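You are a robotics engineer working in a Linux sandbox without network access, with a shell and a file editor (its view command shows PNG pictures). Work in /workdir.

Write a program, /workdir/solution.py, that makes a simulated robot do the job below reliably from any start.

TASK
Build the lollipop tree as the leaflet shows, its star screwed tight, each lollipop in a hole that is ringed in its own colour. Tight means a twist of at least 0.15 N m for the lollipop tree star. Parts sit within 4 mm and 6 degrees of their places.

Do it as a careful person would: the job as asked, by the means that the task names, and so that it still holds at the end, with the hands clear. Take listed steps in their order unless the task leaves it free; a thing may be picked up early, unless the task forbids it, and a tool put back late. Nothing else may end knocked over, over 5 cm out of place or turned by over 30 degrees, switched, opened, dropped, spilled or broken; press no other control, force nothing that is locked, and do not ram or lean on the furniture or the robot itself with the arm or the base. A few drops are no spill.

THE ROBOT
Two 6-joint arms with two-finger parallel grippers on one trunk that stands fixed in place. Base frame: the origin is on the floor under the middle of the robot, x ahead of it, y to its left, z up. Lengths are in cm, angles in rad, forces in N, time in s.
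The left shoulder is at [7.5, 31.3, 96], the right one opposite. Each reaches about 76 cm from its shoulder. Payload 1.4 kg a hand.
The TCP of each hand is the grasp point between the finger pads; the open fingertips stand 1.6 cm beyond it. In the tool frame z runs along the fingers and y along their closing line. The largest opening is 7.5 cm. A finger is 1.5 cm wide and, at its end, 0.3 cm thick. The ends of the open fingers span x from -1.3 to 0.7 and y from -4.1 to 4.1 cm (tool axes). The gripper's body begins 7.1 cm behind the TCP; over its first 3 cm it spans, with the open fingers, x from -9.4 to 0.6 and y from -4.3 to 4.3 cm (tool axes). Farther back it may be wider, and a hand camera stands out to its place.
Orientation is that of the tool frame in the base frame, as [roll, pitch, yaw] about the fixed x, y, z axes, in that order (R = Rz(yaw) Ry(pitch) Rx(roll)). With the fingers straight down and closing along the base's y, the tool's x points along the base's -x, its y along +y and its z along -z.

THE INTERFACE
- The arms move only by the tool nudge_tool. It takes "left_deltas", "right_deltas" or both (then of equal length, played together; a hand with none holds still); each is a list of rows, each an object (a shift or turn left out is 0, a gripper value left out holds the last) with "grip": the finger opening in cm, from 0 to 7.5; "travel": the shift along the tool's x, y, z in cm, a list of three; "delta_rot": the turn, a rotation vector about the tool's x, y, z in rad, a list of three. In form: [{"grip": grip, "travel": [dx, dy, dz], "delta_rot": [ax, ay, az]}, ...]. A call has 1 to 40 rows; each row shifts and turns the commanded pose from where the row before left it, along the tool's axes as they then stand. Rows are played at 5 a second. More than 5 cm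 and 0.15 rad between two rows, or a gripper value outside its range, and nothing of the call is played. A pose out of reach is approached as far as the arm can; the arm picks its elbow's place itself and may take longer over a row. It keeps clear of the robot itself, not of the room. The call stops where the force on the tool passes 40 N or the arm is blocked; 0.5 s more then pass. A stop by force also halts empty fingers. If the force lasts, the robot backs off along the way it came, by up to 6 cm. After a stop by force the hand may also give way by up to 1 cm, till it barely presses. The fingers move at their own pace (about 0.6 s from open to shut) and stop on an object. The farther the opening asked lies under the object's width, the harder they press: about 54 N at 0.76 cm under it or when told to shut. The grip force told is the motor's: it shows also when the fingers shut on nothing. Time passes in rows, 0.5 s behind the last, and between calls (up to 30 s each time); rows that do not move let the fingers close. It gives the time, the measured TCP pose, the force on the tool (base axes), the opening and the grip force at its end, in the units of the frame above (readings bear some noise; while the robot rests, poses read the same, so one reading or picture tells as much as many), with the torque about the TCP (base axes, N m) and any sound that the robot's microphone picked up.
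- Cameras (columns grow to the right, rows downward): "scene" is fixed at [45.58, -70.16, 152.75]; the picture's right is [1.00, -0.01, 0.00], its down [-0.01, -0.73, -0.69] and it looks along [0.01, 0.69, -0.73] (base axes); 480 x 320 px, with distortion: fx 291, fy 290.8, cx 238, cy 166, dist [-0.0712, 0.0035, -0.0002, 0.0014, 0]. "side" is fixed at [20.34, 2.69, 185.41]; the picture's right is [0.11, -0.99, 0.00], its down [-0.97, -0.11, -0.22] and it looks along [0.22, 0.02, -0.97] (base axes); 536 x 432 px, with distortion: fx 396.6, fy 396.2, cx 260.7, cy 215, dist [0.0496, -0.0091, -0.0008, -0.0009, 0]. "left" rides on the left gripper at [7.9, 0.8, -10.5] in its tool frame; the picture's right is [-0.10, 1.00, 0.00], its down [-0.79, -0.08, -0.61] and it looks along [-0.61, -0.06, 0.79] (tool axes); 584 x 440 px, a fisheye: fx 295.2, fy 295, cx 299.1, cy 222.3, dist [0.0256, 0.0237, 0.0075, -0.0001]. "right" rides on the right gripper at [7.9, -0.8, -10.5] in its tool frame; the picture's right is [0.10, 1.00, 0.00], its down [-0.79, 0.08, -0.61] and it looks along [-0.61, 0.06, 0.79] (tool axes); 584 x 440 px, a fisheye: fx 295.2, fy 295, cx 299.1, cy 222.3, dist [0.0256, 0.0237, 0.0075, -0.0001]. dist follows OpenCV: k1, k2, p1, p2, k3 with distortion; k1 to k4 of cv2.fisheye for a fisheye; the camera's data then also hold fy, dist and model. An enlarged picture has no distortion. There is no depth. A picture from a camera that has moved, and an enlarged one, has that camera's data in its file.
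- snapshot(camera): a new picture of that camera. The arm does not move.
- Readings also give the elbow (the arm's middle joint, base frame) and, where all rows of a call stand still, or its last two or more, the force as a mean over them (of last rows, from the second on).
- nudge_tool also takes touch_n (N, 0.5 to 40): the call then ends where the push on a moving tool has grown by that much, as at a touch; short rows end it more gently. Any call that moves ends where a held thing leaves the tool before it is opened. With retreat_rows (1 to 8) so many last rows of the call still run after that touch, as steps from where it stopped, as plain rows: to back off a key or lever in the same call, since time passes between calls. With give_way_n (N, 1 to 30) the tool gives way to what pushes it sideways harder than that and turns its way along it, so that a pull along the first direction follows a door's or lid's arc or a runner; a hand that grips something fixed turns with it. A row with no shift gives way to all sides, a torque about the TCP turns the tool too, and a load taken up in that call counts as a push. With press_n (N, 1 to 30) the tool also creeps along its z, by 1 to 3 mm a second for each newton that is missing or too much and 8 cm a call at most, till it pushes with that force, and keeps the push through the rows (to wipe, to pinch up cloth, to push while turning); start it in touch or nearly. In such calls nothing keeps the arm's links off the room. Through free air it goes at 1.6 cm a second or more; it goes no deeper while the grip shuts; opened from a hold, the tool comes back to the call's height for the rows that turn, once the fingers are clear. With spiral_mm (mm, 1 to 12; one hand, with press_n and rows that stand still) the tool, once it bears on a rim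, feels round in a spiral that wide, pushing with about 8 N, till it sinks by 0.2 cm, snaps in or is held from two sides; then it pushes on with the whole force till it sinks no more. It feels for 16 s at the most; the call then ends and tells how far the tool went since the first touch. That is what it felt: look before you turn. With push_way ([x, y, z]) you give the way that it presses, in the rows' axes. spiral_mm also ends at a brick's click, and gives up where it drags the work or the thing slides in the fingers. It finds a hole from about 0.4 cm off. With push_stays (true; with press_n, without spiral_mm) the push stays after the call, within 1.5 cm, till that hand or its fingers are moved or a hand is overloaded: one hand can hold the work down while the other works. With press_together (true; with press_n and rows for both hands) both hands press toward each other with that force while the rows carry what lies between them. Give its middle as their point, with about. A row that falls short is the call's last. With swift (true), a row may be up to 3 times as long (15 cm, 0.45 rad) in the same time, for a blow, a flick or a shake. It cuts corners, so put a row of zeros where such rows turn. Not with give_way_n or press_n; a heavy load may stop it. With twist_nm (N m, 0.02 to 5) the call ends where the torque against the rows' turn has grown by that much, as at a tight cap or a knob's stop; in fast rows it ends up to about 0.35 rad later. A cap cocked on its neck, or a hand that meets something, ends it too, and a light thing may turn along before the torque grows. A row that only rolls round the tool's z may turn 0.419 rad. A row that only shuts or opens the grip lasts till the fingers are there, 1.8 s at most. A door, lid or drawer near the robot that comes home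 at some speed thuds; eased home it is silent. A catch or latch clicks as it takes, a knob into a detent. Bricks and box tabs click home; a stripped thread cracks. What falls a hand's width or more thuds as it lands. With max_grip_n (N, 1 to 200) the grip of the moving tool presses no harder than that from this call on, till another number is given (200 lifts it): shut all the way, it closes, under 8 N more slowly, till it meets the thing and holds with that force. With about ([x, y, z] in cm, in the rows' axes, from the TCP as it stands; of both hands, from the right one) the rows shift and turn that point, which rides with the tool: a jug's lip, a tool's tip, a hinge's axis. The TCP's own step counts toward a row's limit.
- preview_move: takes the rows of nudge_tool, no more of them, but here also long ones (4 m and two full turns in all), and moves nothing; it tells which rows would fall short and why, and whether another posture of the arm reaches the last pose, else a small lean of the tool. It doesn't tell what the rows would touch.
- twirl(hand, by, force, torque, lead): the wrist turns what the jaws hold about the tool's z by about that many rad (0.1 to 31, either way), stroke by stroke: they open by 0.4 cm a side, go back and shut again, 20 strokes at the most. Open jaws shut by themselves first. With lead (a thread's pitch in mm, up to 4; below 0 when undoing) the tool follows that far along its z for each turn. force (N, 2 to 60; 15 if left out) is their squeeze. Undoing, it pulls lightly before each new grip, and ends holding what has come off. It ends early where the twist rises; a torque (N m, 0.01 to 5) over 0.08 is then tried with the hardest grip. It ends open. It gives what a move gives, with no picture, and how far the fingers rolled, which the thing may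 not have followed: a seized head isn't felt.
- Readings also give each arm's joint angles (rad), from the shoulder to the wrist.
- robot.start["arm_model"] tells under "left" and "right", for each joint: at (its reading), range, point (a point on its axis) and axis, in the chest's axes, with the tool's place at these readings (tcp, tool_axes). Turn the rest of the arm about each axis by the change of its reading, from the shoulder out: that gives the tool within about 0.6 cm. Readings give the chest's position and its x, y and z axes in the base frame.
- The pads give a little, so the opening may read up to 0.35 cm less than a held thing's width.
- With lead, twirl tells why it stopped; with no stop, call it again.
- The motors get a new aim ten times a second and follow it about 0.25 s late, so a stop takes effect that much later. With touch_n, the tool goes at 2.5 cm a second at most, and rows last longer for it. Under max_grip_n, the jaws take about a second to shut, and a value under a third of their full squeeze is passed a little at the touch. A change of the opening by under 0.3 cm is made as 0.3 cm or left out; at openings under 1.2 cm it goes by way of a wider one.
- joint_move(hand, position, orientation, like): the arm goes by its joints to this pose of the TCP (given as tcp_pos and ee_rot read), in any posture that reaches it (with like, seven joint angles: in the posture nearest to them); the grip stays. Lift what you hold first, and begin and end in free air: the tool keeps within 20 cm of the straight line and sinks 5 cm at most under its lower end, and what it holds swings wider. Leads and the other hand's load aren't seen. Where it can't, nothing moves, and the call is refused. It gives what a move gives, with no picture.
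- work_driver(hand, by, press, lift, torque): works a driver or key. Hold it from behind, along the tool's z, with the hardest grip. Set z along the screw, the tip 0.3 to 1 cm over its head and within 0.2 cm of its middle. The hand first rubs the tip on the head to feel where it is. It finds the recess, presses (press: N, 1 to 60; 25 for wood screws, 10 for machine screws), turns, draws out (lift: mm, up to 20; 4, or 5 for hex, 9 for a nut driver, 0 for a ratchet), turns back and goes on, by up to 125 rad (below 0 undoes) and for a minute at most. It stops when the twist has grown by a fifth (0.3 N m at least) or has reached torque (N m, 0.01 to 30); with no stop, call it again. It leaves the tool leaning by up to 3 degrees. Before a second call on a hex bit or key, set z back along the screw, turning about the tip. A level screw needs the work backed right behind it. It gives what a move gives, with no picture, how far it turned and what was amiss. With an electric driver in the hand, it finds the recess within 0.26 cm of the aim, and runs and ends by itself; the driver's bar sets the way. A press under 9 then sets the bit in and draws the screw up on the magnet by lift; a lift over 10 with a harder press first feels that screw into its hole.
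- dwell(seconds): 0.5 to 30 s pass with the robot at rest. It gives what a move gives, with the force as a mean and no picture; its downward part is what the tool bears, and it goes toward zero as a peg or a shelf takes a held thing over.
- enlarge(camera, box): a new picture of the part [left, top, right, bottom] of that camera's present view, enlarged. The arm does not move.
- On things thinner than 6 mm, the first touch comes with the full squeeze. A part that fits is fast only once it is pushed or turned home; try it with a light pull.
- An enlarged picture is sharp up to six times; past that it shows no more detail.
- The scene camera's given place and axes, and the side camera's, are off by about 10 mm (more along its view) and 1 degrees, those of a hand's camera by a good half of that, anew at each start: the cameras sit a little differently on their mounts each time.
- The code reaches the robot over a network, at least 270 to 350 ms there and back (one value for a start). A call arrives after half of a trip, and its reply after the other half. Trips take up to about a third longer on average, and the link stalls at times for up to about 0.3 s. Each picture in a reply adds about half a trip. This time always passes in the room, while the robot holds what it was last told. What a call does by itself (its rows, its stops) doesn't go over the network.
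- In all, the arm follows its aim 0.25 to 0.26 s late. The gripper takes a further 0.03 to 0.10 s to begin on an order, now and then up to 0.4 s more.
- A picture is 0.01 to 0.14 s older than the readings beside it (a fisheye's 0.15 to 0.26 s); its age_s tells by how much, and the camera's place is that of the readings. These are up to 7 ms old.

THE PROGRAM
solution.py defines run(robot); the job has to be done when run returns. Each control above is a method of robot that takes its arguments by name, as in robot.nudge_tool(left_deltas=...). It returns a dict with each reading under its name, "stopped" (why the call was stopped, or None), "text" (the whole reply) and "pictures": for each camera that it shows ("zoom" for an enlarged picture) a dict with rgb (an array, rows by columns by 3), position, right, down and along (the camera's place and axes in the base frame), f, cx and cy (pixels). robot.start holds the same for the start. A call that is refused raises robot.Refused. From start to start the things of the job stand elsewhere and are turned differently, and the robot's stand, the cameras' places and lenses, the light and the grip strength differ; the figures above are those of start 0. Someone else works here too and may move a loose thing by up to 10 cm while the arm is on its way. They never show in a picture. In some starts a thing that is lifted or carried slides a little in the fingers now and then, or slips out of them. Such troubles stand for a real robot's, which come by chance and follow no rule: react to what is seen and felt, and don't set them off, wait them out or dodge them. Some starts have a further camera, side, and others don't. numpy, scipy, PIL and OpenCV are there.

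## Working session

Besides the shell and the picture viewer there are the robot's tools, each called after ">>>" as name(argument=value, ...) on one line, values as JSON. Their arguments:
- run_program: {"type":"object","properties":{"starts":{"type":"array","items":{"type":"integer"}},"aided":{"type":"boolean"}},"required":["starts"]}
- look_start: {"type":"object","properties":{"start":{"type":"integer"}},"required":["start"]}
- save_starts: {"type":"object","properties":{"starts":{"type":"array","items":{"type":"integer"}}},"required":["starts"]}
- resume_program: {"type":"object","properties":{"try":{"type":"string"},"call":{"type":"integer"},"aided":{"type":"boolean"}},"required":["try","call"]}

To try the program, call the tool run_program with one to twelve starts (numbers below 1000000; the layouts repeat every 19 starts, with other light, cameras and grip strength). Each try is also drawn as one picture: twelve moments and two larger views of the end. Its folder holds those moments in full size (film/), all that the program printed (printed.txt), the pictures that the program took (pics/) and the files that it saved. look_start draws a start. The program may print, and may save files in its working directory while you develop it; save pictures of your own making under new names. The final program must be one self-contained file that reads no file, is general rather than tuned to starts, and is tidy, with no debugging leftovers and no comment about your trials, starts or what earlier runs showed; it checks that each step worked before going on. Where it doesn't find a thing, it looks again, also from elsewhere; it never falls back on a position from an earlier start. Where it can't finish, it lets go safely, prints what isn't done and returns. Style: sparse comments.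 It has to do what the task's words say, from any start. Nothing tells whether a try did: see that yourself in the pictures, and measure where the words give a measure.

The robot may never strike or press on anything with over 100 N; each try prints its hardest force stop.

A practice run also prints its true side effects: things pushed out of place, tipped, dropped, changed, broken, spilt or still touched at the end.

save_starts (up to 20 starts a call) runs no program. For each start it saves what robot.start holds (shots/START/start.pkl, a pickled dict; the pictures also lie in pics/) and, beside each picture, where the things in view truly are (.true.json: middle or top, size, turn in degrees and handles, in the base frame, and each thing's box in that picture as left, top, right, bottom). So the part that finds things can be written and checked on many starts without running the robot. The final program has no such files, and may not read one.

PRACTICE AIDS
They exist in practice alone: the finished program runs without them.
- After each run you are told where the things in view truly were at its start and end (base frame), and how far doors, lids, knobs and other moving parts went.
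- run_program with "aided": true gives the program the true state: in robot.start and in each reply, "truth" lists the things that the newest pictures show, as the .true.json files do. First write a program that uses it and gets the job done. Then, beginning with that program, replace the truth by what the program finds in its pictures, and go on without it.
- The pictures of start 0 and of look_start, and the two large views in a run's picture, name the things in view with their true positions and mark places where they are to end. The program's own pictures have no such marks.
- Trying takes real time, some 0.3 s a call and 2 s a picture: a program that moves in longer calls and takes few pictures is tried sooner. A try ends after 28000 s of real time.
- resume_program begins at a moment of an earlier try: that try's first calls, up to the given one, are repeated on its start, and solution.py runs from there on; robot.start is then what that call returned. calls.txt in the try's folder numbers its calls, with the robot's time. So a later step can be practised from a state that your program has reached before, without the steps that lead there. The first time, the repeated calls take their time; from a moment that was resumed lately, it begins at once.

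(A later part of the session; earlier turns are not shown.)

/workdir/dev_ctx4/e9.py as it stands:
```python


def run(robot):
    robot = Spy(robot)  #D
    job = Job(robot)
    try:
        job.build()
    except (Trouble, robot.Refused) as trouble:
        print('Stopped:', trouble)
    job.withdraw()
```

```bash
cd /workdir; cat dev/p9.py; cat dev/p2b.py; cat dev/e9.py
```

```text
# ---------------------------------------------------------------- the job

class Slot:
    """A place on the tree: what belongs there, its mouth in the base's frame, and the thing that fills it."""

    def __init__(self, label, mouth):
        self.label, self.mouth, self.thing, self.blocked = label, mouth, None, False
        self.kind, self.upper = 'lollipop' if label in SWEETS else label, mouth[2] > 0
        self.tolerance = 0.15 if self.upper else 0.2
        self.home = radial(mouth) @ pose(-(SUNK[self.kind] + ENTRY[self.kind]) * Z)


class Job(Planter):
    def __init__(self, robot):
        super().__init__(robot)
        self.refused, self.slots, self.last_seen, self.tight = robot.Refused, [], {}, False

    def build(self):
        if any(self.attempt(self.survey) for _ in range(3)):
            self.assemble()

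    def assemble(self):
        core = [Slot('trunk', 0 * Z), Slot('tier', SHAFT * Z), Slot('bead', ROD * Z), Slot('star', ROD * Z)]
        lower = sorted(map(Slot, self.ring_colours, BASE_HOLES), key=lambda slot: -slot.mouth[0])
        upper = sorted([Slot('pink', hole + BODY * Z) for hole in TIER_HOLES], key=lambda slot: -slot.mouth[0])
        self.slots = core + lower + upper
        for _ in range(4):
            self.tight = all(map(self.fill, core)) and self.attempt(self.tighten, core[-1].thing)
            if self.tight:
                break
            self.attempt(self.refind_base)
            self.attempt(self.check_stack, core)
        else:
            return
        self.attempt(self.refind_base)
        for _ in range(5):
            self.plant(lower)
            self.plant(upper)
            self.finish(lower, upper)
            if all(slot.thing for slot in self.slots):
                break

    def finish(self, lower, upper):
        """Straightens the lollipops, which a jolt may upset again, till one look finds them all well or one missing."""
        slots = lower + upper
        for done in range(12):
            seen = all([self.attempt(self.inspect, lower), self.attempt(self.inspect, upper)])
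            if not all(slot.thing for slot in slots):
                return
            # On the tier even a square lean is close to the limit, so those are set upright while there is time.
            todo = [(slot, slot.upper and done < 10) for slot in slots]
            todo = [(slot, upright) for slot, upright in todo if self.remedies(slot, upright)]
            LOG('ROUND', done, seen, [s.label for s, _ in todo], self.arms[0].robot.clock); SAVE(f'at{CALLS[0]}', (self,))  #D
            if seen and not todo:
                return
            if todo and (done > 3 or all(slot.blocked for slot, _ in todo)):
                for slot in [slot for slot, _ in todo if slot.blocked][:1]:
                    if self.attempt(self.make_room, slot.thing, dict.fromkeys(self.arms, FROM_ABOVE)):
                        self.straighten(slot, False)
                        return
            # A push away from the trunk is apt to shake the tree, so those come before the others on the tier.
            for slot, upright in sorted(todo, key=lambda item: item[1] and 1 + (self.lean(item[0].thing, item[0].mouth)[0] > -FULL)):
                self.straighten(slot, upright)

    def attempt(self, step, *details):
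        """Runs a step; where it fails, deals with the trouble and gives False."""
        try:
            step(*details)
            return True
        except Exception as trouble:
            print('Setback:', trouble)
            LOG('TROUBLE', repr(trouble), '' if isinstance(trouble, Trouble) else traceback.format_exc())  #D
            with contextlib.suppress(Trouble, self.refused):
                self.recover(trouble)
            return False

    def recover(self, trouble):
        for arm in self.arms:
            if arm.load and arm.load.placed:
                self.let_go(arm, 1.2)
        if isinstance(trouble, Lost):
            self.forget(trouble.thing)
        elif isinstance(trouble, Shifted):
            self.refind_base()

    def forget(self, thing):
        arm = thing.holder
        if arm and arm.width > EMPTY:
            with contextlib.suppress(Lost):
                self.set_aside(arm)
        if thing.holder:
            arm.load, thing.holder = None, None
        self.last_seen[thing.label] = thing.middle, thing.failures
        self.things.remove(thing)
        for slot in self.slots:
            if slot.thing is thing:
                slot.thing = None

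    def plant(self, slots):
        """Fills the open slots, first those whose lollipops are easy to pick."""
        for label in {slot.label for slot in slots} & set(self.last_seen):
            self.attempt(self.loose, label)
        for limit in 18, NEVER:
            for k, slot in enumerate(slots):
                # A hole at the back is hard to get at between filled ones: it comes first, and is straightened at once.
                hinders = any(not s.thing and s.mouth[0] > 4 and norm(s.mouth - slot.mouth) < 6 for s in slots[:k])
                if not slot.thing and (limit == NEVER or not hinders) and self.fill(slot, limit) and slot.mouth[0] > 6:
                    self.straighten(slot, False)
                    slot.tolerance = 0.26

    def askew(self, slot):
        return slot.thing and slot.kind == 'lollipop' and self.remedies(slot)

    def undone(self, slots):
        return [slot for slot in slots if not slot.thing or self.askew(slot)]

    def straighten(self, slot, upright):
        slot.blocked = False
        for _ in range(5):
            choices = slot.thing and self.remedies(slot, upright)
            if choices and self.attempt(self.push, slot.thing, slot.mouth, choices, 0.16 if upright else 0.05):
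                continue
            if not self.askew(slot):
                return
            slot.thing.failures = []
            slot.blocked = self.best_pick(slot.thing, dict.fromkeys(self.arms, FROM_ABOVE))[0] >= NEVER
            if slot.blocked:
                return
            if not self.attempt(self.set_again, slot.thing, slot.mouth):
                self.attempt(self.refind_base)
                return

    def make_room(self, thing, outlook):
        """Takes out the one or two lollipops that keep the hands from a thing."""
        standing = [slot for slot in self.slots if slot.kind == 'lollipop' and slot.thing not in (None, thing)]
        near, things = sorted(standing, key=lambda slot: norm((slot.thing.middle - thing.middle)[:2]))[:6], self.things
        for group in [*itertools.combinations(near, 1), *itertools.combinations(near, 2)]:
            self.things = [t for t in things if all(t is not slot.thing for slot in group)]
            cost, self.things = self.best_pick(thing, outlook)[0], things
            if cost < NEVER:
                LOG('ROOM', thing.name, [(s.label, s.mouth) for s in group], cost)  #D
                for slot in sorted(group, key=lambda slot: -slot.mouth[2]):
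                    self.pull_out(slot)
                return
        raise Trouble(f'there is no way to the {thing.name}')

    def pull_out(self, slot):
        thing = slot.thing
        self.pick(thing, dict.fromkeys(self.arms, FROM_ABOVE))
        arm, slot.thing, thing.placed = thing.holder, None, False
        self.lift(arm)
        self.check_hold(arm)
        if not self.attempt(self.set_aside, arm):
            self.loose(thing.label)

    def fill(self, slot, limit=NEVER):
        """Fills a slot, unless picking a thing for it costs more than the limit."""
        for _ in range(6):
            if slot.thing or self.attempt(self.supply, slot, limit):
                break
        self.empty_hands()
        LOG('FILLED' if slot.thing else 'OPEN', slot.label, slot.mouth, self.arms[0].robot.clock); SAVE(f'at{CALLS[0]}', (self,))  #D
        return bool(slot.thing)

    def supply(self, slot, limit):
        place = self.base @ slot.home
        held = [arm.load for arm in self.arms if arm.load and arm.load.label == slot.label]
        loose = held or self.loose(slot.label)
        if not loose or slot.thing:
            return
        outlook = self.outlook(loose[0], [place])
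        costs = [0 if t.holder else self.best_pick(t, outlook)[0] for t in loose]
        # What has fallen onto the base comes first, before it is fenced in.
        fallen = [k for k, t in enumerate(loose) if slot.kind == 'lollipop' and not t.holder and base_solid(self.base).distance(t.middle) < 2]
        k = min(fallen or range(len(loose)), key=costs.__getitem__)
        if fallen and costs[k] >= NEVER:
            self.make_room(loose[k], outlook)
        elif not fallen and costs[k] >= min(limit + min(cost.min() for cost in outlook.values()), NEVER):
            return
        self.mount(loose[k], slot, self.bring(loose[k], place, outlook))

    def mount(self, thing, slot, T):
        arm = thing.holder
        joint = self.seat(arm, slot.mouth, T)
        slot.thing, thing.placed = thing, True
        if thing.kind == 'star':
            self.start_thread(arm)
        elif thing.kind == 'lollipop':
            self.release(joint, slot.mouth)
            if not slot.upper and norm((at(joint.hole) - at(self.base @ slot.home))[:2]) > 0.5:
                self.refind_base()
        else:
            self.leave(joint)
            thing.T = self.base @ slot.home

    def empty_hands(self):
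        for arm in self.arms * 3:
            if arm.load:
                self.attempt(self.set_aside, arm)

    def loose(self, label):
        """The things with this label that are still to be placed; missing ones are looked for."""
        known = lambda: [t for t in self.things if t.label == label]
        middle, failures = self.last_seen.pop(label, (None, []))
        areas = [(pose([*middle[:2], self.floor + 2]), 10, 4)] if middle is not None else []
        sides = sorted((-1, 1), key=lambda side: -side * (middle[1] if areas else 1))
        areas += [(self.mat @ pose([3, 24 * side, 2]), 22, 8) for side in sides]
        views = []
        for centre, half, count in areas:
            if len(known()) >= WANTED[label]:
                break
            arm = self.arms[int(centre[1, 3] < self.base[1, 3])]
            self.park(self.other(arm))
            self.cover(arm, level_grid(centre, (-min(half, 18), min(half, 18) + 1), (-half, half + 1), 2.5).reshape(-1, 3), count, views)
            for thing in self.find(label, list(views)):
                LOG('   found', thing.name, at(thing.T), axis(thing.T))  #D
                if len(known()) < WANTED[label] and all(norm(thing.middle - t.middle) > 2 for t in known()):
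                    thing.failures = failures
                    self.admit(thing)
        return [t for t in known() if not t.placed]

    def admit(self, thing):
        """Takes note of a thing that has been found, be it in its slot or loose."""
        for slot in self.slots:
            home = self.base @ slot.home
            if not slot.thing and slot.label == thing.label and norm(thing.middle - at(home) - MIDDLE[thing.kind] * Z) < 1.4:
                slot.thing, thing.placed = thing, True
                thing.T = thing.T if thing.kind == 'star' else home
        if thing.placed or all(solid.distance(thing.middle) > 0.6 for t in self.things if t.placed for solid in solids_of(t)):
            self.things.append(thing)

    def refind_base(self):
        """Finds the base anew from its rings; what is on it moves along."""
        views = []
        for arm in self.arms:
            self.park(self.other(arm))
            self.cover(arm, carry(self.base, BASE_HOLES), 2, views, 32)
        marks = [(view.on_level(px, self.base[2, 3]), hole) for view in views for px, hue, _ in ring_marks(view, 31) if view.ray(px)[2] < -0.4
                 for hole, colour in zip(BASE_HOLES, self.ring_colours) if hue[colour] < min(hue.values()) + 0.1]
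        if len(marks) < 12:
            raise Trouble('the base is not in sight')
        points, holes = map(np.array, zip(*marks))
        turns = pose(R=self.base[:3, :3]) @ turn(Z, np.arange(-1.55, 1.55, 0.03))
        middles = points - carry(turns, holes)
        votes = np.array([np.maximum(0.8 - cdist(m, m), 0).sum(1) for m in middles])
        k, n = np.unravel_index(votes.argmax(), votes.shape)
        base, count = fit_rings(views, pose(middles[k, n]) @ turns[k], BASE_HOLES, [1, 1, 0.05, 0.002, 0.002, 0.1], (1.0, 0.6, 0.4))
        LOG('   base', at(inv(self.base) @ base), np.degrees(rotvec(inv(self.base) @ base)), count)  #D
        if count < 6:
            raise Trouble('the base is not in sight')
        moved = inv(self.base) @ base
        base = self.base @ pose(at(moved) * [1, 1, 0]) @ turn(Z, rotvec(moved)[2])
        for thing in self.things:
            if thing.placed:
                thing.T = base @ inv(self.base) @ thing.T
        self.base = base

    def check_stack(self, slots):
        """Opens the slots of the parts that are gone from the top of the stack."""
        for slot in [slot for slot in slots[::-1] if slot.thing]:
            thing, views = slot.thing, []
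            for arm in self.arms:
                self.park(self.other(arm))
                self.cover(arm, thing.middle[None], 1, views, enlarge=carry(thing.T, FILLING[thing.kind][:, :3]))
            guesses = thing.T @ turn(Z, np.arange(0, PI, 0.4) if thing.kind == 'star' else [0])
            if any(locate([view], thing, guesses, [0.4] * 3 + [0.05] * 3, pose())[1] > 0.35 for view in views):
                return
            LOG('GONE', slot.label, slot.mouth)  #D
            self.forget(thing)

    def look_over(self, slots):
        """For each filled slot, the nearest views that show its lollipop."""
        views, filled = [], [slot for slot in slots if slot.thing]
        extent = np.r_[carry(self.base, [slot.mouth for slot in slots]), carry(self.base, [slot.mouth + 6 * Z for slot in slots])]
        for k, arm in enumerate(self.arms * 2):
            unseen = [slot.thing.middle for slot in filled if k < 2 or len(slot.thing.showing(views)) < 2]
            if unseen:
                self.park(self.other(arm))
                self.cover(arm, np.array(unseen), 1 + (len(slots) > 4 or k > 1), views, enlarge=extent)
        return {slot: slot.thing.showing(views)[:4] for slot in filled}

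    def inspect(self, slots):
        """Measures how the lollipops lean, and opens the slots of those that are gone."""
        for again in False, True:
            shown, shifts = self.look_over(slots), []
            for slot, views in shown.items():
                seen = [s for s in (self.standing(slot.thing, slot.mouth, view) for view in views) if s]
                shifts += [norm(at(hole) - carry(self.base, [slot.mouth])[0]) for hole, _ in seen] or [FAR]
                if seen:
                    ball = np.median([at(T) for _, T in seen], 0)
                    slot.thing.T = self.base @ radial(slot.mouth) @ frame(ball, ball + 0.9 * Z)
                    LOG('   SEEN', slot.label, slot.mouth, ball[:2], *[at(s[1])[:2] for s in seen], 'truth', TRUTH(self.arms[0].robot, slot.thing))  #D
            gone = [slot for slot, views in shown.items() if len(views) < 2]
            LOG('   shifts', np.percentile(shifts or [0], [50, 100]))  #D
            if again or not gone and np.median(shifts or [0]) < 0.5:
                break
            self.refind_base()
        for slot in gone:
            LOG('GONE', slot.label, slot.mouth)  #D
            self.forget(slot.thing)

    def withdraw(self):
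        self.empty_hands()
        for arm in self.arms * 2:
            self.attempt(self.park, arm)
        faults = [f'{slot.label} ({"askew" if slot.thing else "missing"})' for slot in self.undone(self.slots)] if self.slots else ['the whole tree']
        faults += ['star (not tight)'] * (not self.tight)
        print('Not done: ' + ', '.join(faults) if faults else 'The lollipop tree is built.')


# ---------------------------------------------------------------- the parts' shapes

def plate(corners, half):
    return np.array([[x, y, z] for x, z in corners for y in (-half, half)])


def square(side, z0, z1):
    return brick([-side / 2, side / 2], [-side / 2, side / 2], [z0, z1])


def star_pieces(middle=3.26, reach=2.28, notch=1.08, half=0.56):
    rim = [(r * np.sin(k * PI / 5), middle + r * np.cos(k * PI / 5)) for k in range(10) for r in [notch if k % 2 else reach]]
    return [plate([rim[k - 1], rim[k], rim[k + 1], (0, middle)], half) for k in range(0, 10, 2)]


def ring_pieces(holes, colours):
    return [(colour, hole + circle(32, 1.05)) for hole, colour in zip(holes, colours)]


BALL, STICK, NECK, TIP = 1.35, 0.19, 2.15, 7.4
BALL_SPREAD = [0.3] * 3 + [1e-3] * 3
PEG, SQUARE, BODY, SHAFT, ROD = 1.6, 1.38, 7.75, 10.75, 14.35
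DISC, HUB, BEAD = 1.85, 3.05, 2.6
TIER_HOLES = circle(4, 4.6, DISC, PI / 4)
GLOBE = np.vstack([circle(36, 1.39 * np.cos(a), 1.4 * np.sin(a)) for a in np.linspace(-PI / 2, PI / 2, 6)])
SHAPES = {
    'lollipop': [(None, GLOBE), ('', tube(0.43, -NECK, -1.2, 12))],
    'trunk': [('wood', square(SQUARE, -PEG, 0)), ('wood', tube(1.5, 0, BODY)), ('wood', square(SQUARE, BODY, SHAFT)),
              ('steel', tube(0.3, SHAFT, ROD, 12))],
    'tier': ring_pieces(TIER_HOLES, ['pink'] * 4),
    'bead': [('teal', tube(1.4, 0, BEAD))],
    'star': [('yellow', tube(1.4, 0, 1.5)), ('yellow', tube(0.85, 1.5, 2.5))] + [('yellow', p) for p in star_pieces()],
}


def silhouette(view, pieces, T):
    """Points on a shape's outline in its own frame, the outward direction there in the picture, and their pieces."""
    M = inv(frame(at(view.T), at(T) - at(view.T))) @ T
    flatten = lambda points: (lambda c: c[:, :2] / c[:, 2:] * M[2, 3])(carry(M, points))
    loops = []
    for _, points in pieces:
        order = cv2.convexHull(flatten(points).astype(np.float32), returnPoints=False)[:, 0]
        loops.append(points[np.r_[order, order[0]]])
    rims = [flatten(loop) for loop in loops]
    found = []
    for k, (loop, rim) in enumerate(zip(loops, rims)):
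        way = np.r_[0, np.cumsum(norm(np.diff(rim, axis=0)))]
        marks = np.arange(0.05, way[-1] - 0.05, max(0.15, way[-1] / 100))
        here, ahead = (np.stack([np.interp(s, way, c) for c in loop.T], 1) for s in (marks, marks + 0.01))
        free = np.full(len(here), pieces[k][0] != '')
        for other in rims[:k] + rims[k + 1:]:
            out = unit(np.diff(other, axis=0)) @ [[0, -1], [1, 0]]
            free &= ((flatten(here)[:, None] - other[:-1]) * out).sum(-1).max(1) > 0.06
        found.append((here[free], ahead[free], np.full(free.sum(), k)))
    here, ahead, piece = map(np.concatenate, zip(*found))
    return here, unit(view.project(carry(T, ahead)) - view.project(carry(T, here))) @ [[0, -1], [1, 0]], piece


def edges(view, pieces, T, reach):
    """For each outline point that can be seen, the nearest fitting edge within reach cm and how sure it is."""
    points, normal, piece = silhouette(view, pieces, T)
    px = view.project(carry(T, points))
    scale = view.f[0] / norm(carry(T, points) - at(view.T))
    half = int(np.clip(2 * reach * np.median(scale), 4, 80))
    steps = np.arange(-half - 4, half + 5) / 2
    line = px[:, None] + normal[:, None] * steps[:, None]
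    rgb, tone = view.sample(view.smooth, line, 1.0), view.sample(view.tone, line, -9.0)
    odd = np.zeros(tone.shape[:2])
    for k in set(piece):
        odd[piece == k] = unlike(tone[piece == k], pieces[k][0], 1.0)
    slope = norm(rgb[:, 6:-2] - rgb[:, 2:-6]) / (norm(rgb).mean(1, keepdims=True) + 40)
    inner, outer = odd[:, :-8], odd[:, 8:]
    dark = view.sample(unhidden(view), line) < 0.5
    peak = slope >= ndimage.maximum_filter1d(slope, 3, axis=1)
    peak[:, [0, -1]] = False
    fits = peak * np.tanh(slope / 0.12) * np.exp(-(inner / 3) ** 4) * np.clip(0.35 + (outer - inner) / 2, 0, 1) * ~dark[:, 8:]
    row, best = np.arange(len(px)), np.argmax(fits * np.exp(-0.5 * (steps[4:-4] * 2 / half) ** 2), 1).clip(1, 2 * half - 1)
    a, b, c = (slope[row, best + k] for k in (-1, 0, 1))
    shift = steps[4:-4][best] + np.clip((a - c) / (4 * (a - 2 * b + c) - 1e-9), -0.25, 0.25)
    shown = ~dark[:, half] & ~dark[:, half + 8] | (fits[row, best] > 0.3)
    return [v[shown] for v in (points, normal / scale[:, None], px + normal * shift[:, None], fits[row, best])]


def fit(views, pieces, T, spread, reaches=(0.7, 0.6, 0.45, 0.35, 0.25, 0.15, 0.1), pivot=np.eye(4)):
    """The pose near T whose outline suits the views, and the share of the outline that lies on edges.

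    spread is the doubt about T along and about the axes of the pivot, a frame fixed in the shape."""
    start, back = T @ pivot, inv(pivot)
    x = np.zeros(6 + 2 * len(views))
    sway = np.r_[spread, np.full(2 * len(views), 0.04)]
    for reach in reaches:
        sets = [edges(view, pieces, T, reach) for view in views]
        sure = np.concatenate([s[3] for s in sets])
        if not len(sure):
            return T, 0.0

        def miss(x):
            M = start @ twist(x) @ back
            return np.concatenate([((v.project(carry(M, p)) - px) * n).sum(1) + unit(n) @ x[6 + 2 * k:8 + 2 * k]
                                   for k, (v, (p, n, px, _)) in enumerate(zip(views, sets))])

        r = miss(x)
        J = np.stack([(miss(x + d) - r) / 1e-4 for d in np.eye(len(x)) * 1e-4], 1)
        step = np.zeros(len(x))
        for width in (reach, reach / 2, reach / 3, reach / 4):
            weight = sure / (1 + ((r + J @ step) / width) ** 2) ** 2 / (0.05 + reach / 3) ** 2
            step = -np.linalg.solve(J.T * weight @ J + np.diag(sway ** -2), J.T * weight @ r + x / sway ** 2)
        x += step
        T = start @ twist(x) @ back
    return T, float(np.sum((sure > 0.25) & (np.abs(r + J @ step) < 0.08)) / (len(sure) + 5))


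def stick_evidence(view, colour, ball, ways, fine):
    """For each direction from the ball, how much the view speaks for a stick that runs and, if fine, ends there."""
    eye = at(view.T)
    across = unit(np.cross(ways, ball - eye))[:, None]
    length = norm(np.cross(ways, unit(ball + 5 * ways - eye)))

    def look(along, offsets):
        points = ball + ways[:, None] * along[..., None]
        px = view.project(points)
        rays = unit(points - eye)
        beside = norm(np.cross(ball - eye, rays)) > BALL + 0.2
        px = px[:, :, None] + (view.project(points + STICK * across) - px)[:, :, None] * np.array(offsets)[:, None]
        seen = view.sample(unhidden(view), px).min(-1) * (beside | (norm(points - eye) < norm(ball - eye) - 1.5))
        return view.sample(view.smooth, px, 1.0), view.sample(view.tone, px, -9.0), seen, beside

    def contrast(a, b):
        return np.tanh((norm(a - b) / (norm(a + b) / 2 + 60) / 0.07) ** 2)

    rgb, tone, seen, _ = look(np.linspace(NECK + 0.4, TIP - 0.25, 14), [-1.4, -0.7, 0, 0.7, 1.4])
    white = np.exp(-(norm(tone[..., 1:4, :2]).mean(-1) / 0.33) ** 4) * np.clip(tone[..., 1:4, 2].mean(-1) * 3 + 4, 0, 1)
    left, right = contrast(rgb[..., 0, :], rgb[..., 1, :]), contrast(rgb[..., 3, :], rgb[..., 4, :])
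    sides = white * (0.25 * (left + right) + 0.5 * np.sqrt(left * right))
    score = 9 * np.sqrt(length) * (seen * (sides - 0.3)).mean(1)
    _, tone, seen, beside = look(np.array([NECK - 0.15]), [-1.2, 0, 1.2])
    score += (seen * beside)[:, 0] * (3 * np.exp(-(unlike(tone, colour, 1.0) / 3.5) ** 4).mean((1, 2)) - 2)
    if fine:
        bulge = 0.85 * STICK * np.sqrt(1 - length ** 2)
        along = TIP + (bulge[:, None] + np.arange(0.05, -3, -0.1)) / np.maximum(length, 0.2)[:, None]
        rgb, _, seen, _ = look(along, [-0.3, 0.3])
        change = contrast(rgb[:, 1:], rgb[:, :-1]).mean(-1) * seen[:, 1:] * seen[:, :-1] * (along[:, 1:] > NECK + 0.6)
        score += 1.5 * change[:, 0] - 2 * change[:, 2:].max(1) + np.minimum(norm(rgb[:, 0] - rgb[:, 1]).mean(-1) / 300, 0.3) * seen[:, 0]
    return score


def aim_stick(views, pieces, T, sway):
    """The direction of a lollipop's stick that suits the views, and the evidence for it; sway is the doubt about it in T."""
    expected, everyone = -axis(T), range(len(views))

    def centres(way, reaches):
        return [at(fit([view], pieces, frame(ball, -way, axis(T, 0)), BALL_SPREAD, reaches)[0]) for view, ball in zip(views, balls)]

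    def best(lead, way, azimuths, slopes, judges=everyone, fine=True):
        E = frame(0 * Z, balls[lead] - at(views[lead].T), way)
        azimuth, slope = grid(azimuths, angle(axis(E), way) + slopes)
        ways = np.c_[np.sin(slope) * np.cos(azimuth), np.sin(slope) * np.sin(azimuth), np.cos(slope)] @ E[:3, :3].T
        scores = np.array([stick_evidence(views[k], pieces[0][0], balls[k], ways, fine) for k in judges])
        total = scores.sum(0) - np.log1p((angle(ways, expected) / sway) ** 2)
        return total.max(), scores[:, total.argmax()].max(), ways[total.argmax()]

    balls, options, near = [at(T)] * len(views), [], np.arange(-0.03, 0.031, 0.005)
    if len(views) > 1:
        balls = centres(expected, (0.5, 0.3, 0.15, 0.1))
    for lead in everyone:
        evidence, way = 0.0, expected
        for wide in 0.45, PI:
            if evidence < 3:
                _, evidence, way = best(lead, way, np.arange(-wide, wide, 0.012), np.arange(-wide, wide, 0.09 + wide / 30), [lead], False)
        options.append((*best(lead, way, near, np.arange(-0.35, 0.35, 0.005)), lead))
    _, _, way, lead = max(options, key=lambda option: option[0])
    for azimuths, slopes in (near, np.arange(-0.2, 0.2, 0.004)), (0.6 * near, np.arange(-0.05, 0.05, 0.002)):
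        balls = centres(way, (0.15, 0.1, 0.08))
        _, evidence, way = best(lead, way, azimuths, slopes)
    return way, evidence


def locate(views, thing, guesses, spread, pivot, sway=0, more=()):
    """The pose near one of the guesses that suits the views best, and how well the last view shows it; more views help with a stick."""
    fits = [fit(views, thing.pieces, T, spread, pivot=pivot) for T in guesses]
    T, quality = max(fits, key=lambda result: result[1] * (len(edges(views[-1], thing.pieces, result[0], 0.1)[0]) + 5))
    if len(views) > 1:
        quality = fit(views[-1:], thing.pieces, T, [0.05] * 3 + [1e-3] * 3, (0.1,))[1]
    if thing.kind == 'lollipop' and sway and quality > 0.2:
        way, evidence = aim_stick([*more, *views], thing.pieces, T, sway)
        swing = angle(way, -axis(T))
        sure = evidence > (5 if swing > 0.3 else 2 if thing.holder and thing.holder.grasp.zone == 'stick' else 3)
        if sure or evidence > 1.5 and swing < 0.1:
            T = fit(views, thing.pieces, frame(at(T), -way, axis(T, 0)), BALL_SPREAD, (0.15, 0.1, 0.08))[0]
        LOG('      evidence', evidence, np.degrees(swing))  #D
        quality = quality if sure else min(quality, 0.4)
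    return T, quality


def run(robot):
    robot = Spy(robot)  #D
    job = Job(robot)
    try:
        job.build()
    except Exception as trouble:
        print('Stopped:', trouble)
        LOG(traceback.format_exc())  #D
    job.withdraw()
    LOG('END', robot.clock, [(x['name'][:3], x['tilt']) for x in robot.truth or []])  #D
```

```bash
cd /workdir; ls runs/066_start42 runs/066_start42/dbg runs/066_start61/dbg; grep -n "hold\|pick\|TROUBLE\|tree\|watch\|left" runs/066_start42/printed.txt | cut -c1-220 | head -60; ls -d runs/*start42 runs/*start4 runs/*start23 2>/dev/null
```

```text
runs/066_start42:
at154.pkl
calls.txt
dbg
film
film.png
log.txt
pics
printed.txt
solution.py
survey.pkl

runs/066_start42/dbg:
0120_spot.jpg
0120_spot.pkl
0122_spot.jpg
0122_spot.pkl
0131_hold.jpg
0131_hold.pkl
0135_hold.jpg
0135_hold.pkl
0135_tree.jpg
0135_tree.pkl
0137_hold.jpg
0137_hold.pkl
0137_tree.jpg
0137_tree.pkl
0144_hold.jpg
0144_hold.pkl
0144_tree.jpg
0144_tree.pkl
0154_spot.jpg
0154_spot.pkl

runs/066_start61/dbg:
0120_spot.jpg
0120_spot.pkl
0122_spot.jpg
0122_spot.pkl
0132_hold.jpg
0132_hold.pkl
0136_hold.jpg
0136_hold.pkl
0136_tree.jpg
0136_tree.pkl
0138_hold.jpg
0138_hold.pkl
0138_tree.jpg
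0138_tree.pkl
0151_hold.jpg
0151_hold.pkl
0151_tree.jpg
0151_tree.pkl
0153_hold.jpg
0153_hold.pkl
0153_tree.jpg
0153_tree.pkl
0160_hold.jpg
0160_hold.pkl
0160_tree.jpg
0160_tree.pkl
0167_hold.jpg
0167_hold.pkl
0167_tree.jpg
0167_tree.pkl
0174_hold.jpg
0174_hold.pkl
0174_tree.jpg
0174_tree.pkl
0181_hold.jpg
0181_hold.pkl
0181_tree.jpg
0181_tree.pkl
0191_hold.jpg
0191_hold.pkl
0191_tree.jpg
0191_tree.pkl
0198_hold.jpg
0198_hold.pkl
0198_tree.jpg
0198_tree.pkl
0210_spot.jpg
0210_spot.pkl
runs/015_start4
runs/017_start4
runs/018_start4
runs/019_start4
runs/020_start4
runs/021_start4
runs/022_start4
runs/023_start4
runs/024_start4
runs/025_start4
runs/026_start4
runs/027_start4
runs/028_start4
runs/029_start4
runs/030_start4
runs/031_start4
runs/032_start4
runs/058_start4
runs/060_start4
runs/065_start42
runs/066_start42
```

```bash
cd /workdir; cut -c1-230 runs/066_start42/log.txt | tail -50; echo; cut -c1-230 runs/066_start61/log.txt | tail -100; cat mont.py
```

```text
65 calibration 177 0 0.99 [49.59  2.41 77.42  0.01]
117 calibration 177 205 1.07 [49.6   2.39 77.35  0.01]
117 pick trunk 0.63 left shaft [38.91 20.29 76.75] axis in tool [-0.5   0.   -0.87] 2.98 156.2
120    spot trunk [-0.05  0.06  0.05] [0.53 0.55 2.76] q 0.72
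122    spot trunk [-0.   -0.01 -0.01] [-0.01  0.11  0.23] q 0.72
127    take left shaft off [-0.04  0.02  0.05] [-0.06 -0.26  0.33]
128    width 1.32 1.38 53.0
130    lifted [-0.13  0.1   3.52] [ 0.37 -0.01  0.4 ]
131    hold trunk left [ 4.86 -0.05  8.1 ] [-0.55  0.02 -0.84] moved [ 0.42 -0.05 -0.29] 3.43 q 0.46
131 setting 0.12 0.03 least 0.07
134       to [0.  0.  0.9] tip [0.07 0.33 0.82] tilt [ 0.76 -0.3  -0.18] F [-3.5  2.  -2.1]
135    hold trunk left [ 4.37 -0.16  8.55] [-0.49  0.05 -0.87] moved [-0.49 -0.11  0.45] 4.38 q 0.41
135    tree [0.04 0.01 0.09] [ 0.06 -0.19  0.17] q 0.89
136       to [0.  0.  0.9] tip [-0.05  0.15  0.83] tilt [ 0.31 -0.12 -0.33] F [-7.1  6.1 -1.5]
137    hold trunk left [ 4.3  -0.04  8.71] [-0.48  0.05 -0.88] moved [-0.07  0.12  0.15] 0.68 q 0.49
137    tree [0.09 0.1  0.09] [ 0.14 -0.21  0.27] q 0.89
138       to [-0.25 -0.25  0.85] tip [-0.39  0.06  0.35] tilt [-6.45  6.65 -0.4 ] F [ 2.1 -2.4  0.1]
139       to [-0.25 -0.25  0.85] tip [-0.15  0.03  0.38] tilt [-6.35  6.56 -0.19] F [-0.1 -0.2 -1.4]
140       to [-0.25 -0.25 -0.5 ] tip [-0.39 -0.57  0.2 ] tilt [-7.04  7.13 -0.29] F [-0.1 -0.9  1.3]
141       to [ 0.45  0.45 -0.7 ] tip [-0.02 -0.08 -0.14] tilt [-7.39  7.55 -0.3 ] F [ 3.7 -3.9 -0.3]
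142       to [ 0.1  0.1 -1.2] tip [ 0.15 -0.44 -0.24] tilt [0.   0.14 0.02] F [-3.   3.5 -0.7]
143       to [0.  0.  0.9] tip [ 0.17 -0.42  1.53] tilt [ 0.38 -0.19  0.06] F [-3.4  3.8 -2.3]
144    hold trunk left [ 4.4  -0.12  8.79] [-0.48  0.05 -0.87] moved [ 0.1  -0.08  0.08] 0.36 q 0.46
144    tree [0.02 0.02 0.1 ] [ 0.06 -0.19  0.12] q 0.88
145       to [ 0.25 -0.25  0.85] tip [ 0.3  -0.57  1.19] tilt [-6.64 -7.32 -0.28] F [ 6.7 -6.7 -0.2]
146       to [ 0.25 -0.25  0.85] tip [ 0.27 -0.33  0.89] tilt [-6.42 -7.45 -0.3 ] F [ 2.2 -1.7  1. ]
147       to [ 0.25 -0.25 -0.5 ] tip [ 0.23 -0.4  -0.29] tilt [-6.74 -7.2  -0.26] F [ 0.9 -0.6 -0.2]
148       to [-0.45  0.45 -0.7 ] tip [-0.4   0.   -0.26] tilt [-7.11 -7.13 -0.19] F [-2.3  2.  -0.4]
149       to [-0.1  0.1 -1.2] tip [-0.15 -0.15 -0.82] tilt [-0.08 -0.2   0.07] F [-7.7  5.4 -2.3]
150       to [-0.  -0.  -2.5] tip [-0.12 -0.17 -1.81] tilt [ 0.05 -0.29  0.13] F [-0.3 -0.5  0.2]
151       to [-0.12 -0.17 -2.01] tip [-0.1  -0.21 -1.76] tilt [ 0.31 -0.43  0.11] F [-3.   2.1 -1.5]
154    spot trunk [ 0.31 -0.11 -0.01] [-0.1  -1.5   0.22] q 0.91
154    left [ 0.21 -0.1  -0.01] [-0.03  0.    1.  ] ([48.5, 2.0, 83.6], 0, -89.0) 219.2
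154 FILLED trunk [0. 0. 0.] 219.2

65 calibration 175 0 0.94 [49.63  2.52 77.32  0.01]
117 calibration 175 197 1.0 [49.75  2.63 77.29  0.01]
117 pick trunk 0.63 left shaft [38.97 20.54 76.72] axis in tool [-0.5   0.   -0.87] 2.98 153.7
120    spot trunk [-0.07  0.09  0.01] [0.4  0.51 2.19] q 0.65
122    spot trunk [-0.02  0.02 -0.01] [0.06 0.24 0.57] q 0.72
127    take left shaft off [ 0.05 -0.02  0.01] [ 0.1  -0.11  0.14]
128    width 1.33 1.38 52.5
130    lifted [-0.17  0.04  3.61] [0.29 0.03 0.31]
132    hold trunk left [4.7  0.27 8.26] [-0.53 -0.05 -0.85] moved [ 0.35  0.27 -0.17] 3.46 q 0.25
132 setting 0.11 0.03 least 0.07
135       to [0.  0.  0.9] tip [0.03 0.09 1.06] tilt [ 0.4  -0.19 -0.22] F [0.4 1.  0.8]
136    hold trunk left [4.34 0.03 8.59] [-0.48 -0.04 -0.88] moved [-0.36 -0.24  0.34] 3.27 q 0.43
136    tree [0.01 0.05 0.05] [ 0.06 -0.11  0.08] q 0.88
137       to [0.  0.  0.9] tip [-0.28  0.13  0.77] tilt [ 0.22  0.13 -0.08] F [-3.9  2.9 -1.7]
138    hold trunk left [4.33 0.   8.59] [-0.48 -0.04 -0.88] moved [-0.01 -0.02 -0.  ] 0.15 q 0.53
138    tree [0.04 0.07 0.05] [ 0.14 -0.15  0.17] q 0.89
139       to [ 0.25 -0.25  0.85] tip [ 0.08 -0.25  0.45] tilt [-6.65 -7.13  0.18] F [ 0.5 -0.3  0. ]
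140       to [ 0.25 -0.25  0.85] tip [ 0.1  -0.23  0.48] tilt [-6.67 -7.15  0.12] F [ 1.6 -1.6 -0.1]
141       to [ 0.25 -0.25 -0.5 ] tip [ 0.05 -0.27 -0.06] tilt [-7.16 -6.69  0.1 ] F [ 1.3 -2.3 -0.1]
142       to [-0.45  0.45 -0.7 ] tip [-0.1  -0.17 -0.11] tilt [-7.85 -7.22  0.4 ] F [-0.2  0.4  0.1]
143       to [-0.1  0.1 -1.2] tip [-0.05 -0.21 -0.78] tilt [-0.71 -0.14  0.15] F [ 7.4 -6.8 -0.5]
144       to [-0.  -0.  -2.5] tip [-0.   -0.26 -1.13] tilt [-0.71 -0.05 -0.14] F [-4.7  2.8  3.1]
145       to [-0.  -0.  -2.5] tip [-0.02 -0.23 -1.09] tilt [ 1.06 -0.06 -0.01] F [-3.4  1.2  3.5]
146       to [-0.  -0.  -2.5] tip [-0.14 -0.44 -1.03] tilt [-1.16  1.86  0.09] F [ 3.7 -3.6  4.7]
147       to [-0.  -0.  -2.5] tip [-0.13 -0.4  -1.12] tilt [-2.7   0.45  0.07] F [-3.8  4.4  3. ]
148       to [-0.  -0.  -2.5] tip [-0.08 -0.42 -1.14] tilt [-0.98 -1.54 -0.05] F [-4.4  4.5  2.8]
149       to [-0.  -0.  -2.5] tip [-0.11 -0.42 -1.09] tilt [-1.12 -0.23 -0.02] F [ 1.9 -2.4  5.7]
150       to [0.  0.  0.9] tip [0.17 0.02 0.53] tilt [-0.06 -0.8  -0.05] F [ 0.1  0.1 -1.4]
151    hold trunk left [4.91 0.1  8.19] [-0.54 -0.05 -0.84] moved [ 0.58  0.09 -0.4 ] 4.08 q 0.52
151    tree [-0.   -0.    0.05] [ 0.05 -0.07  0.13] q 0.9
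152       to [0.  0.  0.9] tip [0.18 0.31 0.68] tilt [ 0.86 -0.03  0.16] F [ 3.5 -4.  -0.2]
153    hold trunk left [5.06 0.22 8.13] [-0.56 -0.06 -0.83] moved [ 0.15  0.12 -0.06] 1.13 q 0.48
153    tree [0.04 0.03 0.05] [ 0.05 -0.15  0.08] q 0.88
154       to [ 0.25 -0.25  0.85] tip [ 0.62 -0.05  0.78] tilt [-6.33 -7.29  0.35] F [-2.7  2.7 -0.9]
155       to [ 0.25 -0.25  0.85] tip [ 0.37 -0.09  0.93] tilt [-6.5  -7.19  0.21] F [-2.6  2.  -0.6]
156       to [ 0.25 -0.25 -0.5 ] tip [ 0.13 -0.4   0.46] tilt [-7.09 -7.31  0.27] F [-0.5 -0.2  2.9]
157       to [-0.45  0.45 -0.7 ] tip [-0.13 -0.24  0.44] tilt [-7.95 -7.81  0.47] F [0.5 0.2 2.4]
158       to [-0.1  0.1 -1.2] tip [-0.05 -0.42  0.41] tilt [-1.26 -0.73 -0.16] F [-2.1  0.8  4.8]
159       to [0.  0.  0.9] tip [-0.2  -0.    1.32] tilt [ 0.14 -0.24 -0.2 ] F [-0.7  0.6 -3.1]
160    hold trunk left [4.94 0.16 8.23] [-0.54 -0.05 -0.84] moved [-0.12 -0.05  0.1 ] 1.04 q 0.54
160    tree [0.06 0.06 0.05] [ 0.05 -0.07  0.06] q 0.88
161       to [ 0.05 -0.23  0.85] tip [-0.13 -0.35  1.13] tilt [-6.87 -7.06 -0.09] F [ 0.6 -0.6  0.8]
162       to [ 0.05 -0.23  0.85] tip [-0.03 -0.23  0.85] tilt [-6.78 -7.14 -0.11] F [ 0.  -0.2  0.2]
163       to [ 0.05 -0.23 -0.5 ] tip [ 0.   -0.4   0.44] tilt [-7.3  -7.23 -0.12] F [ 0.8 -1.6  4.4]
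164       to [-0.65  0.47 -0.7 ] tip [-0.19 -0.25  0.45] tilt [-8.08 -7.77  0.39] F [1.5 1.6 1.9]
165       to [-0.3   0.12 -1.2 ] tip [-0.16 -0.38  0.39] tilt [-1.28 -0.72  0.1 ] F [-3.5  2.1  4.3]
166       to [0.  0.  0.9] tip [0.13 0.13 0.74] tilt [ 0.34 -0.48  0.03] F [-1.3  1.4 -1.6]
167    hold trunk left [4.86 0.06 8.31] [-0.53 -0.05 -0.84] moved [-0.08 -0.1   0.08] 0.76 q 0.52
167    tree [0.04 0.05 0.07] [ 0.05 -0.05  0.08] q 0.88
168       to [-0.05 -0.27  0.85] tip [-0.12  0.    0.36] tilt [-6.52  6.83 -0.35] F [ 4.4 -4.  -0.3]
169       to [-0.05 -0.27  0.85] tip [-0.06  0.03  0.42] tilt [-6.36  6.72 -0.33] F [-0.9  1.1 -2.2]
170       to [-0.05 -0.27 -0.5 ] tip [-0.28 -0.64  0.41] tilt [-7.35  7.44 -0.26] F [-1.2 -0.4  0.9]
171       to [ 0.65  0.43 -0.7 ] tip [-0.22 -0.57  0.42] tilt [-8.32  8.32 -0.29] F [ 1.2 -1.8 -0.5]
172       to [ 0.3   0.08 -1.2 ] tip [-0.15 -0.58  0.37] tilt [-0.37  0.96 -0.16] F [-8.6  6.3  1.3]
173       to [0.  0.  0.9] tip [-0.06 -0.46  1.6 ] tilt [ 0.36  0.2  -0.17] F [-4.6  2.4 -2.2]
174    hold trunk left [5.05 0.11 8.21] [-0.55 -0.05 -0.83] moved [ 0.19  0.04 -0.1 ] 1.38 q 0.45
174    tree [0.03 0.04 0.04] [ 0.02 -0.04  0.04] q 0.87
175       to [-0.27  0.05  0.85] tip [-0.34 -0.19  1.54] tilt [7.41 6.94 0.04] F [-1.5  1.1 -0.9]
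176       to [-0.27  0.05  0.85] tip [-0.37 -0.19  1.24] tilt [7.35 7.04 0.02] F [ 0.5 -0.9  0.1]
177       to [-0.27  0.05 -0.5 ] tip [-0.35 -0.18  0.55] tilt [ 7.01  7.3  -0.09] F [ 3.3 -1.3  4.7]
178       to [ 0.43 -0.65 -0.7 ] tip [-0.28 -0.46  0.51] tilt [ 7.27  8.25 -0.4 ] F [-4.   1.   2.8]
179       to [ 0.08 -0.3  -1.2 ] tip [-0.31 -0.49  0.38] tilt [-0.02  1.18 -0.48] F [-2.5  0.8  5.3]
180       to [0.  0.  0.9] tip [0.22 0.06 0.67] tilt [ 0.8  -0.05 -0.1 ] F [-0.9  1.5 -1. ]
181    hold trunk left [4.97 0.07 8.35] [-0.54 -0.05 -0.84] moved [-0.08 -0.04  0.14] 1.02 q 0.54
181    tree [ 0.05 -0.    0.07] [ 0.06 -0.07 -0.03] q 0.88
182       to [ 0.27 -0.05  0.85] tip [0.44 0.06 0.51] tilt [-6.52 -7.27  0.11] F [ 0.6  0.5 -0.3]
183       to [ 0.27 -0.05  0.85] tip [0.39 0.02 0.7 ] tilt [-6.52 -7.27  0.11] F [-2.7  3.3 -2.4]
184       to [ 0.27 -0.05 -0.5 ] tip [ 0.17 -0.32  0.27] tilt [-7.06 -6.94  0.12] F [-3.   1.7  3.4]
185       to [-0.43  0.65 -0.7 ] tip [-0.13 -0.14  0.28] tilt [-8.02 -7.54  0.49] F [ 0.7 -0.4  2.5]
186       to [-0.08  0.3  -1.2 ] tip [-0.04 -0.29  0.29] tilt [-1.25 -0.29  0.05] F [-5.2  3.2  1.4]
187 TROUBLE Trouble('the trunk does not go in') 
187 setting 0.04 0.03 least 0.07
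189    go left 1 [49.06  3.04 89.25] off 0.84
190       to [0.  0.  0.9] tip [-0.12 -0.01  1.36] tilt [ 0.11 -0.19  0.1 ] F [-1.7  0.5 -1.1]
191    hold trunk left [4.96 0.04 8.41] [-0.54 -0.04 -0.84] moved [-0.01 -0.03  0.06] 0.31 q 0.51
191    tree [0.07 0.07 0.06] [ 0.07 -0.04  0.05] q 0.88
192       to [-0.25 -0.25  0.85] tip [-0.24 -0.09  0.99] tilt [-6.39  6.75 -0.13] F [-0.1 -0.8 -4.1]
193       to [-0.25 -0.25  0.85] tip [-0.29 -0.15  0.97] tilt [-6.5   6.84 -0.18] F [-0.1  0.5  0.2]
194       to [-0.25 -0.25 -0.5 ] tip [-0.31 -0.45  0.27] tilt [-7.09  7.27 -0.16] F [ 0.1 -1.1  0.3]
195       to [ 0.45  0.45 -0.7 ] tip [-0.25 -0.41  0.28] tilt [-8.04  7.96 -0.24] F [ 5.7 -3.7  0.6]
196       to [ 0.1  0.1 -1.2] tip [-0.14 -0.35  0.27] tilt [-0.49  0.98 -0.15] F [-4.5  3.   2. ]
197       to [0.  0.  0.9] tip [-0.07 -0.2   1.42] tilt [ 0.17  0.43 -0.16] F [-8.4  6.9 -2.6]
198    hold trunk left [4.95 0.1  8.43] [-0.53 -0.05 -0.84] moved [-0.01  0.06  0.03] 0.11 q 0.49
198    tree [0.06 0.06 0.04] [ 0.05 -0.04  0.04] q 0.87
199       to [-0.25 -0.25  0.85] tip [-0.29 -0.2   1.01] tilt [-6.49  6.77 -0.24] F [ 7.9 -5.1 -0.2]
200       to [-0.25 -0.25 -0.5 ] tip [-0.35 -0.34  0.32] tilt [-7.09  7.15 -0.24] F [-0.2 -0.3  2.1]
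201       to [ 0.45  0.45 -0.7 ] tip [-0.25 -0.29  0.29] tilt [-8.01  7.97 -0.35] F [ 4.5 -3.2  0.3]
202       to [ 0.1  0.1 -1.2] tip [ 0.13  0.1  -0.74] tilt [ 0.5   0.49 -0.02] F [-3.2  2.4 -0.6]
203       to [-0.  -0.  -2.5] tip [ 0.1   0.04 -0.88] tilt [ 0.21  0.41 -0.07] F [ 0.9 -0.6  5.9]
204       to [-0.  -0.  -2.5] tip [ 0.08  0.09 -1.09] tilt [ 1.85 -0.25 -0.08] F [-5.6  3.8  2.9]
205       to [-0.  -0.  -2.5] tip [-0.11 -0.3  -1.1 ] tilt [-0.46  1.84  0.29] F [ 1.5 -1.4  3.7]
206       to [-0.  -0.  -2.5] tip [-0.07 -0.34 -1.23] tilt [-1.9   0.52  0.31] F [ 0.1 -0.2  2.1]
207       to [-0.07 -0.34 -1.43] tip [-0.01 -0.37 -0.98] tilt [ 0.24 -0.34  0.  ] F [-5.6  3.  -1.5]
210    spot trunk [ 0.2  -0.03  0.02] [ 0.1  -1.4  -0.87] q 0.85
210    left [ 0.11 -0.04  0.02] [-0.03 -0.    1.  ] ([48.5, 2.0, 83.6], 0, -91.0) 302.6
210 FILLED trunk [0. 0. 0.] 302.6
import pickle,numpy as np,cv2,sys
from PIL import Image
ims=[]
for s in range(19):
    try: d=pickle.load(open(f'shots/{s}/start.pkl','rb'))
    except: continue
    p=d['pictures']
    print(s,list(p), d['left_tcp_pos'],d['right_tcp_pos'], p['scene']['position'],p['scene']['rgb'].shape,p['scene']['f'], p['side']['position'] if 'side' in p else None, d['chest position'])
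    im=p['scene']['rgb'].copy()
    im=cv2.resize(im,(480,320))
    cv2.putText(im,str(s),(5,25),0,0.8,(255,0,0),2)
    ims.append(im)
for k in range(2):
    g=ims[k*9:k*9+9]
    Image.fromarray(np.vstack([np.hstack(g[i*3:i*3+3]) for i in range(3)])).save(f'm{k}.png')
```

```bash
cd /workdir; python - <<'E'
import cv2,numpy as np
fs=['runs/066_start61/dbg/0132_hold.jpg','runs/066_start61/dbg/0138_hold.jpg','runs/066_start61/dbg/0151_hold.jpg','runs/066_start42/dbg/0135_hold.jpg']
ims=[cv2.imread(f) for f in fs]
print([i.shape for i in ims])
h=700
ims=[cv2.resize(i,(int(i.shape[1]*h/i.shape[0]),h)) for i in ims]
w=max(i.shape[1] for i in ims)
ims=[np.pad(i,((0,0),(0,w-i.shape[1]),(0,0))) for i in ims]
cv2.imwrite('a.png',np.vstack([np.hstack(ims[:2]),np.hstack(ims[2:])]))
E
cat dev/dbg.py
```

```text
[(584, 584, 3), (584, 584, 3), (584, 584, 3), (584, 584, 3)]
import traceback, pickle, time, os, io, types
np.set_printoptions(precision=2, suppress=True, linewidth=170)
CALLS = [0]; TROUBLES = [0]
OFF = os.environ.get('OFF')
def LOG(*a):
    a = [round(float(x), 2) if isinstance(x, (float, np.floating)) else x for x in a]
    TROUBLES[0] += a[0] == 'TROUBLE'
    if OFF: print(*a)
    else:
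        with open('log.txt', 'a') as f: print(CALLS[0], *a, file=f)
_G = globals()
class _P(pickle.Pickler):
    def persistent_id(self, o):
        if type(o).__name__ in ('Robot', 'Spy'): return 'robot'
        if isinstance(o, type) and _G.get(o.__name__) is o and o.__module__ == __name__: return 'class:' + o.__name__
        if isinstance(o, dict) and 'tone' in o: return 'cache'
class _U(pickle.Unpickler):
    robot = None
    def find_class(self, m, n):
        return Exception if n == 'Refused' else super().find_class(m, n)
    def persistent_load(self, k):
        return self.robot if k == 'robot' else {} if k == 'cache' else _G.get(k[6:], _G['Job'])
def SAVE(name, obj):
    if OFF: return
    with open(name + '.pkl', 'wb') as f: _P(f).dump(obj)
def LOAD(path, robot=None):
    u = _U(open(path, 'rb')); u.robot = robot
    return u.load()
class Spy:
    def __init__(self, robot):
        self.r = robot; self.start = robot.start; self.Refused = robot.Refused; self.truth = robot.start.get('truth'); self.clock = 0
    def __getattr__(self, name):
        def call(**kw):
            CALLS[0] += 1
            if (self.clock > 5200 or TROUBLES[0] > 36) and not self.__dict__.get('cut'):
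                self.cut = 1; raise KeyboardInterrupt('cut short')
            r = getattr(self.r, name)(**kw)
            if r.get('truth'): self.truth = r['truth']
            self.clock = r.get('clock', self.clock); self.last = r
            for k in r:
                if 'sound' in k or 'heard' in k: LOG('   SOUND', k, r[k])
            return r
        return call
KEEP = 1
def SHOT(v, tag, *shapes):
    if OFF: return
    im = v.rgb.copy(); os.makedirs('dbg', exist_ok=True)
    if KEEP: SAVE(f'dbg/{CALLS[0]:04d}_{tag}', (v, shapes))
    for pieces, T in shapes:
        p, n, px, w = edges(v, pieces, T, .1)
        for a, b in zip(v.project(carry(T, p)), w):
            cv2.circle(im, tuple(int(round(c)) for c in a), 1, (0, 255, 0) if b > .25 else (255, 0, 0), -1)
    cv2.putText(im, f'{CALLS[0]} {tag}', (5, 30), 0, 1, (255, 255, 0), 2)
    os.makedirs('dbg', exist_ok=True); cv2.imwrite(f'dbg/{CALLS[0]:04d}_{tag}.jpg', im[..., ::-1])
def REVIVE(path, robot, cls):
    robot = Spy(robot); t, *rest = LOAD(path, robot); t.__class__ = cls
    for a in t.arms: a.robot = robot; a.read(robot.start); a.__dict__.setdefault('idle_twist', [.1])
    for x in t.things: x.failures = []; x.label = x.colour if x.kind == 'lollipop' else x.kind; x.pieces = Thing(x.kind, x.T, x.colour if x.kind == 'lollipop' else None).pieces
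    level = t.arms[0].shoulder[2]; t.stand = [block((-30, -44, level - 16), (17.7, 44, level - 6)), block((-12, -7, level - 6), (6, 7, level + 90))]
    for s in t.__dict__.get('slots', []): s.upper = s.mouth[2] > 0; s.__dict__.setdefault('tolerance', .15 if s.upper else .2); s.blocked = False
    t.refused = robot.Refused; t.__dict__.setdefault('slots', []); t.__dict__.setdefault('last_seen', {}); t.tight = True
    for a in t.arms: a.rest = np.array([0.35 * a.side, -0.3, 1.8, 1.22, 0, 0])
    return t
def TRUTH(robot, thing):
    L = [x for x in robot.truth or [] if thing.name.split()[0] in x['name']]
    x = min(L, key=lambda x: norm(at(thing.T) - x['centre'])) if L else None
    return x and (x['centre'], x['tilt'], x['yaw'])
```

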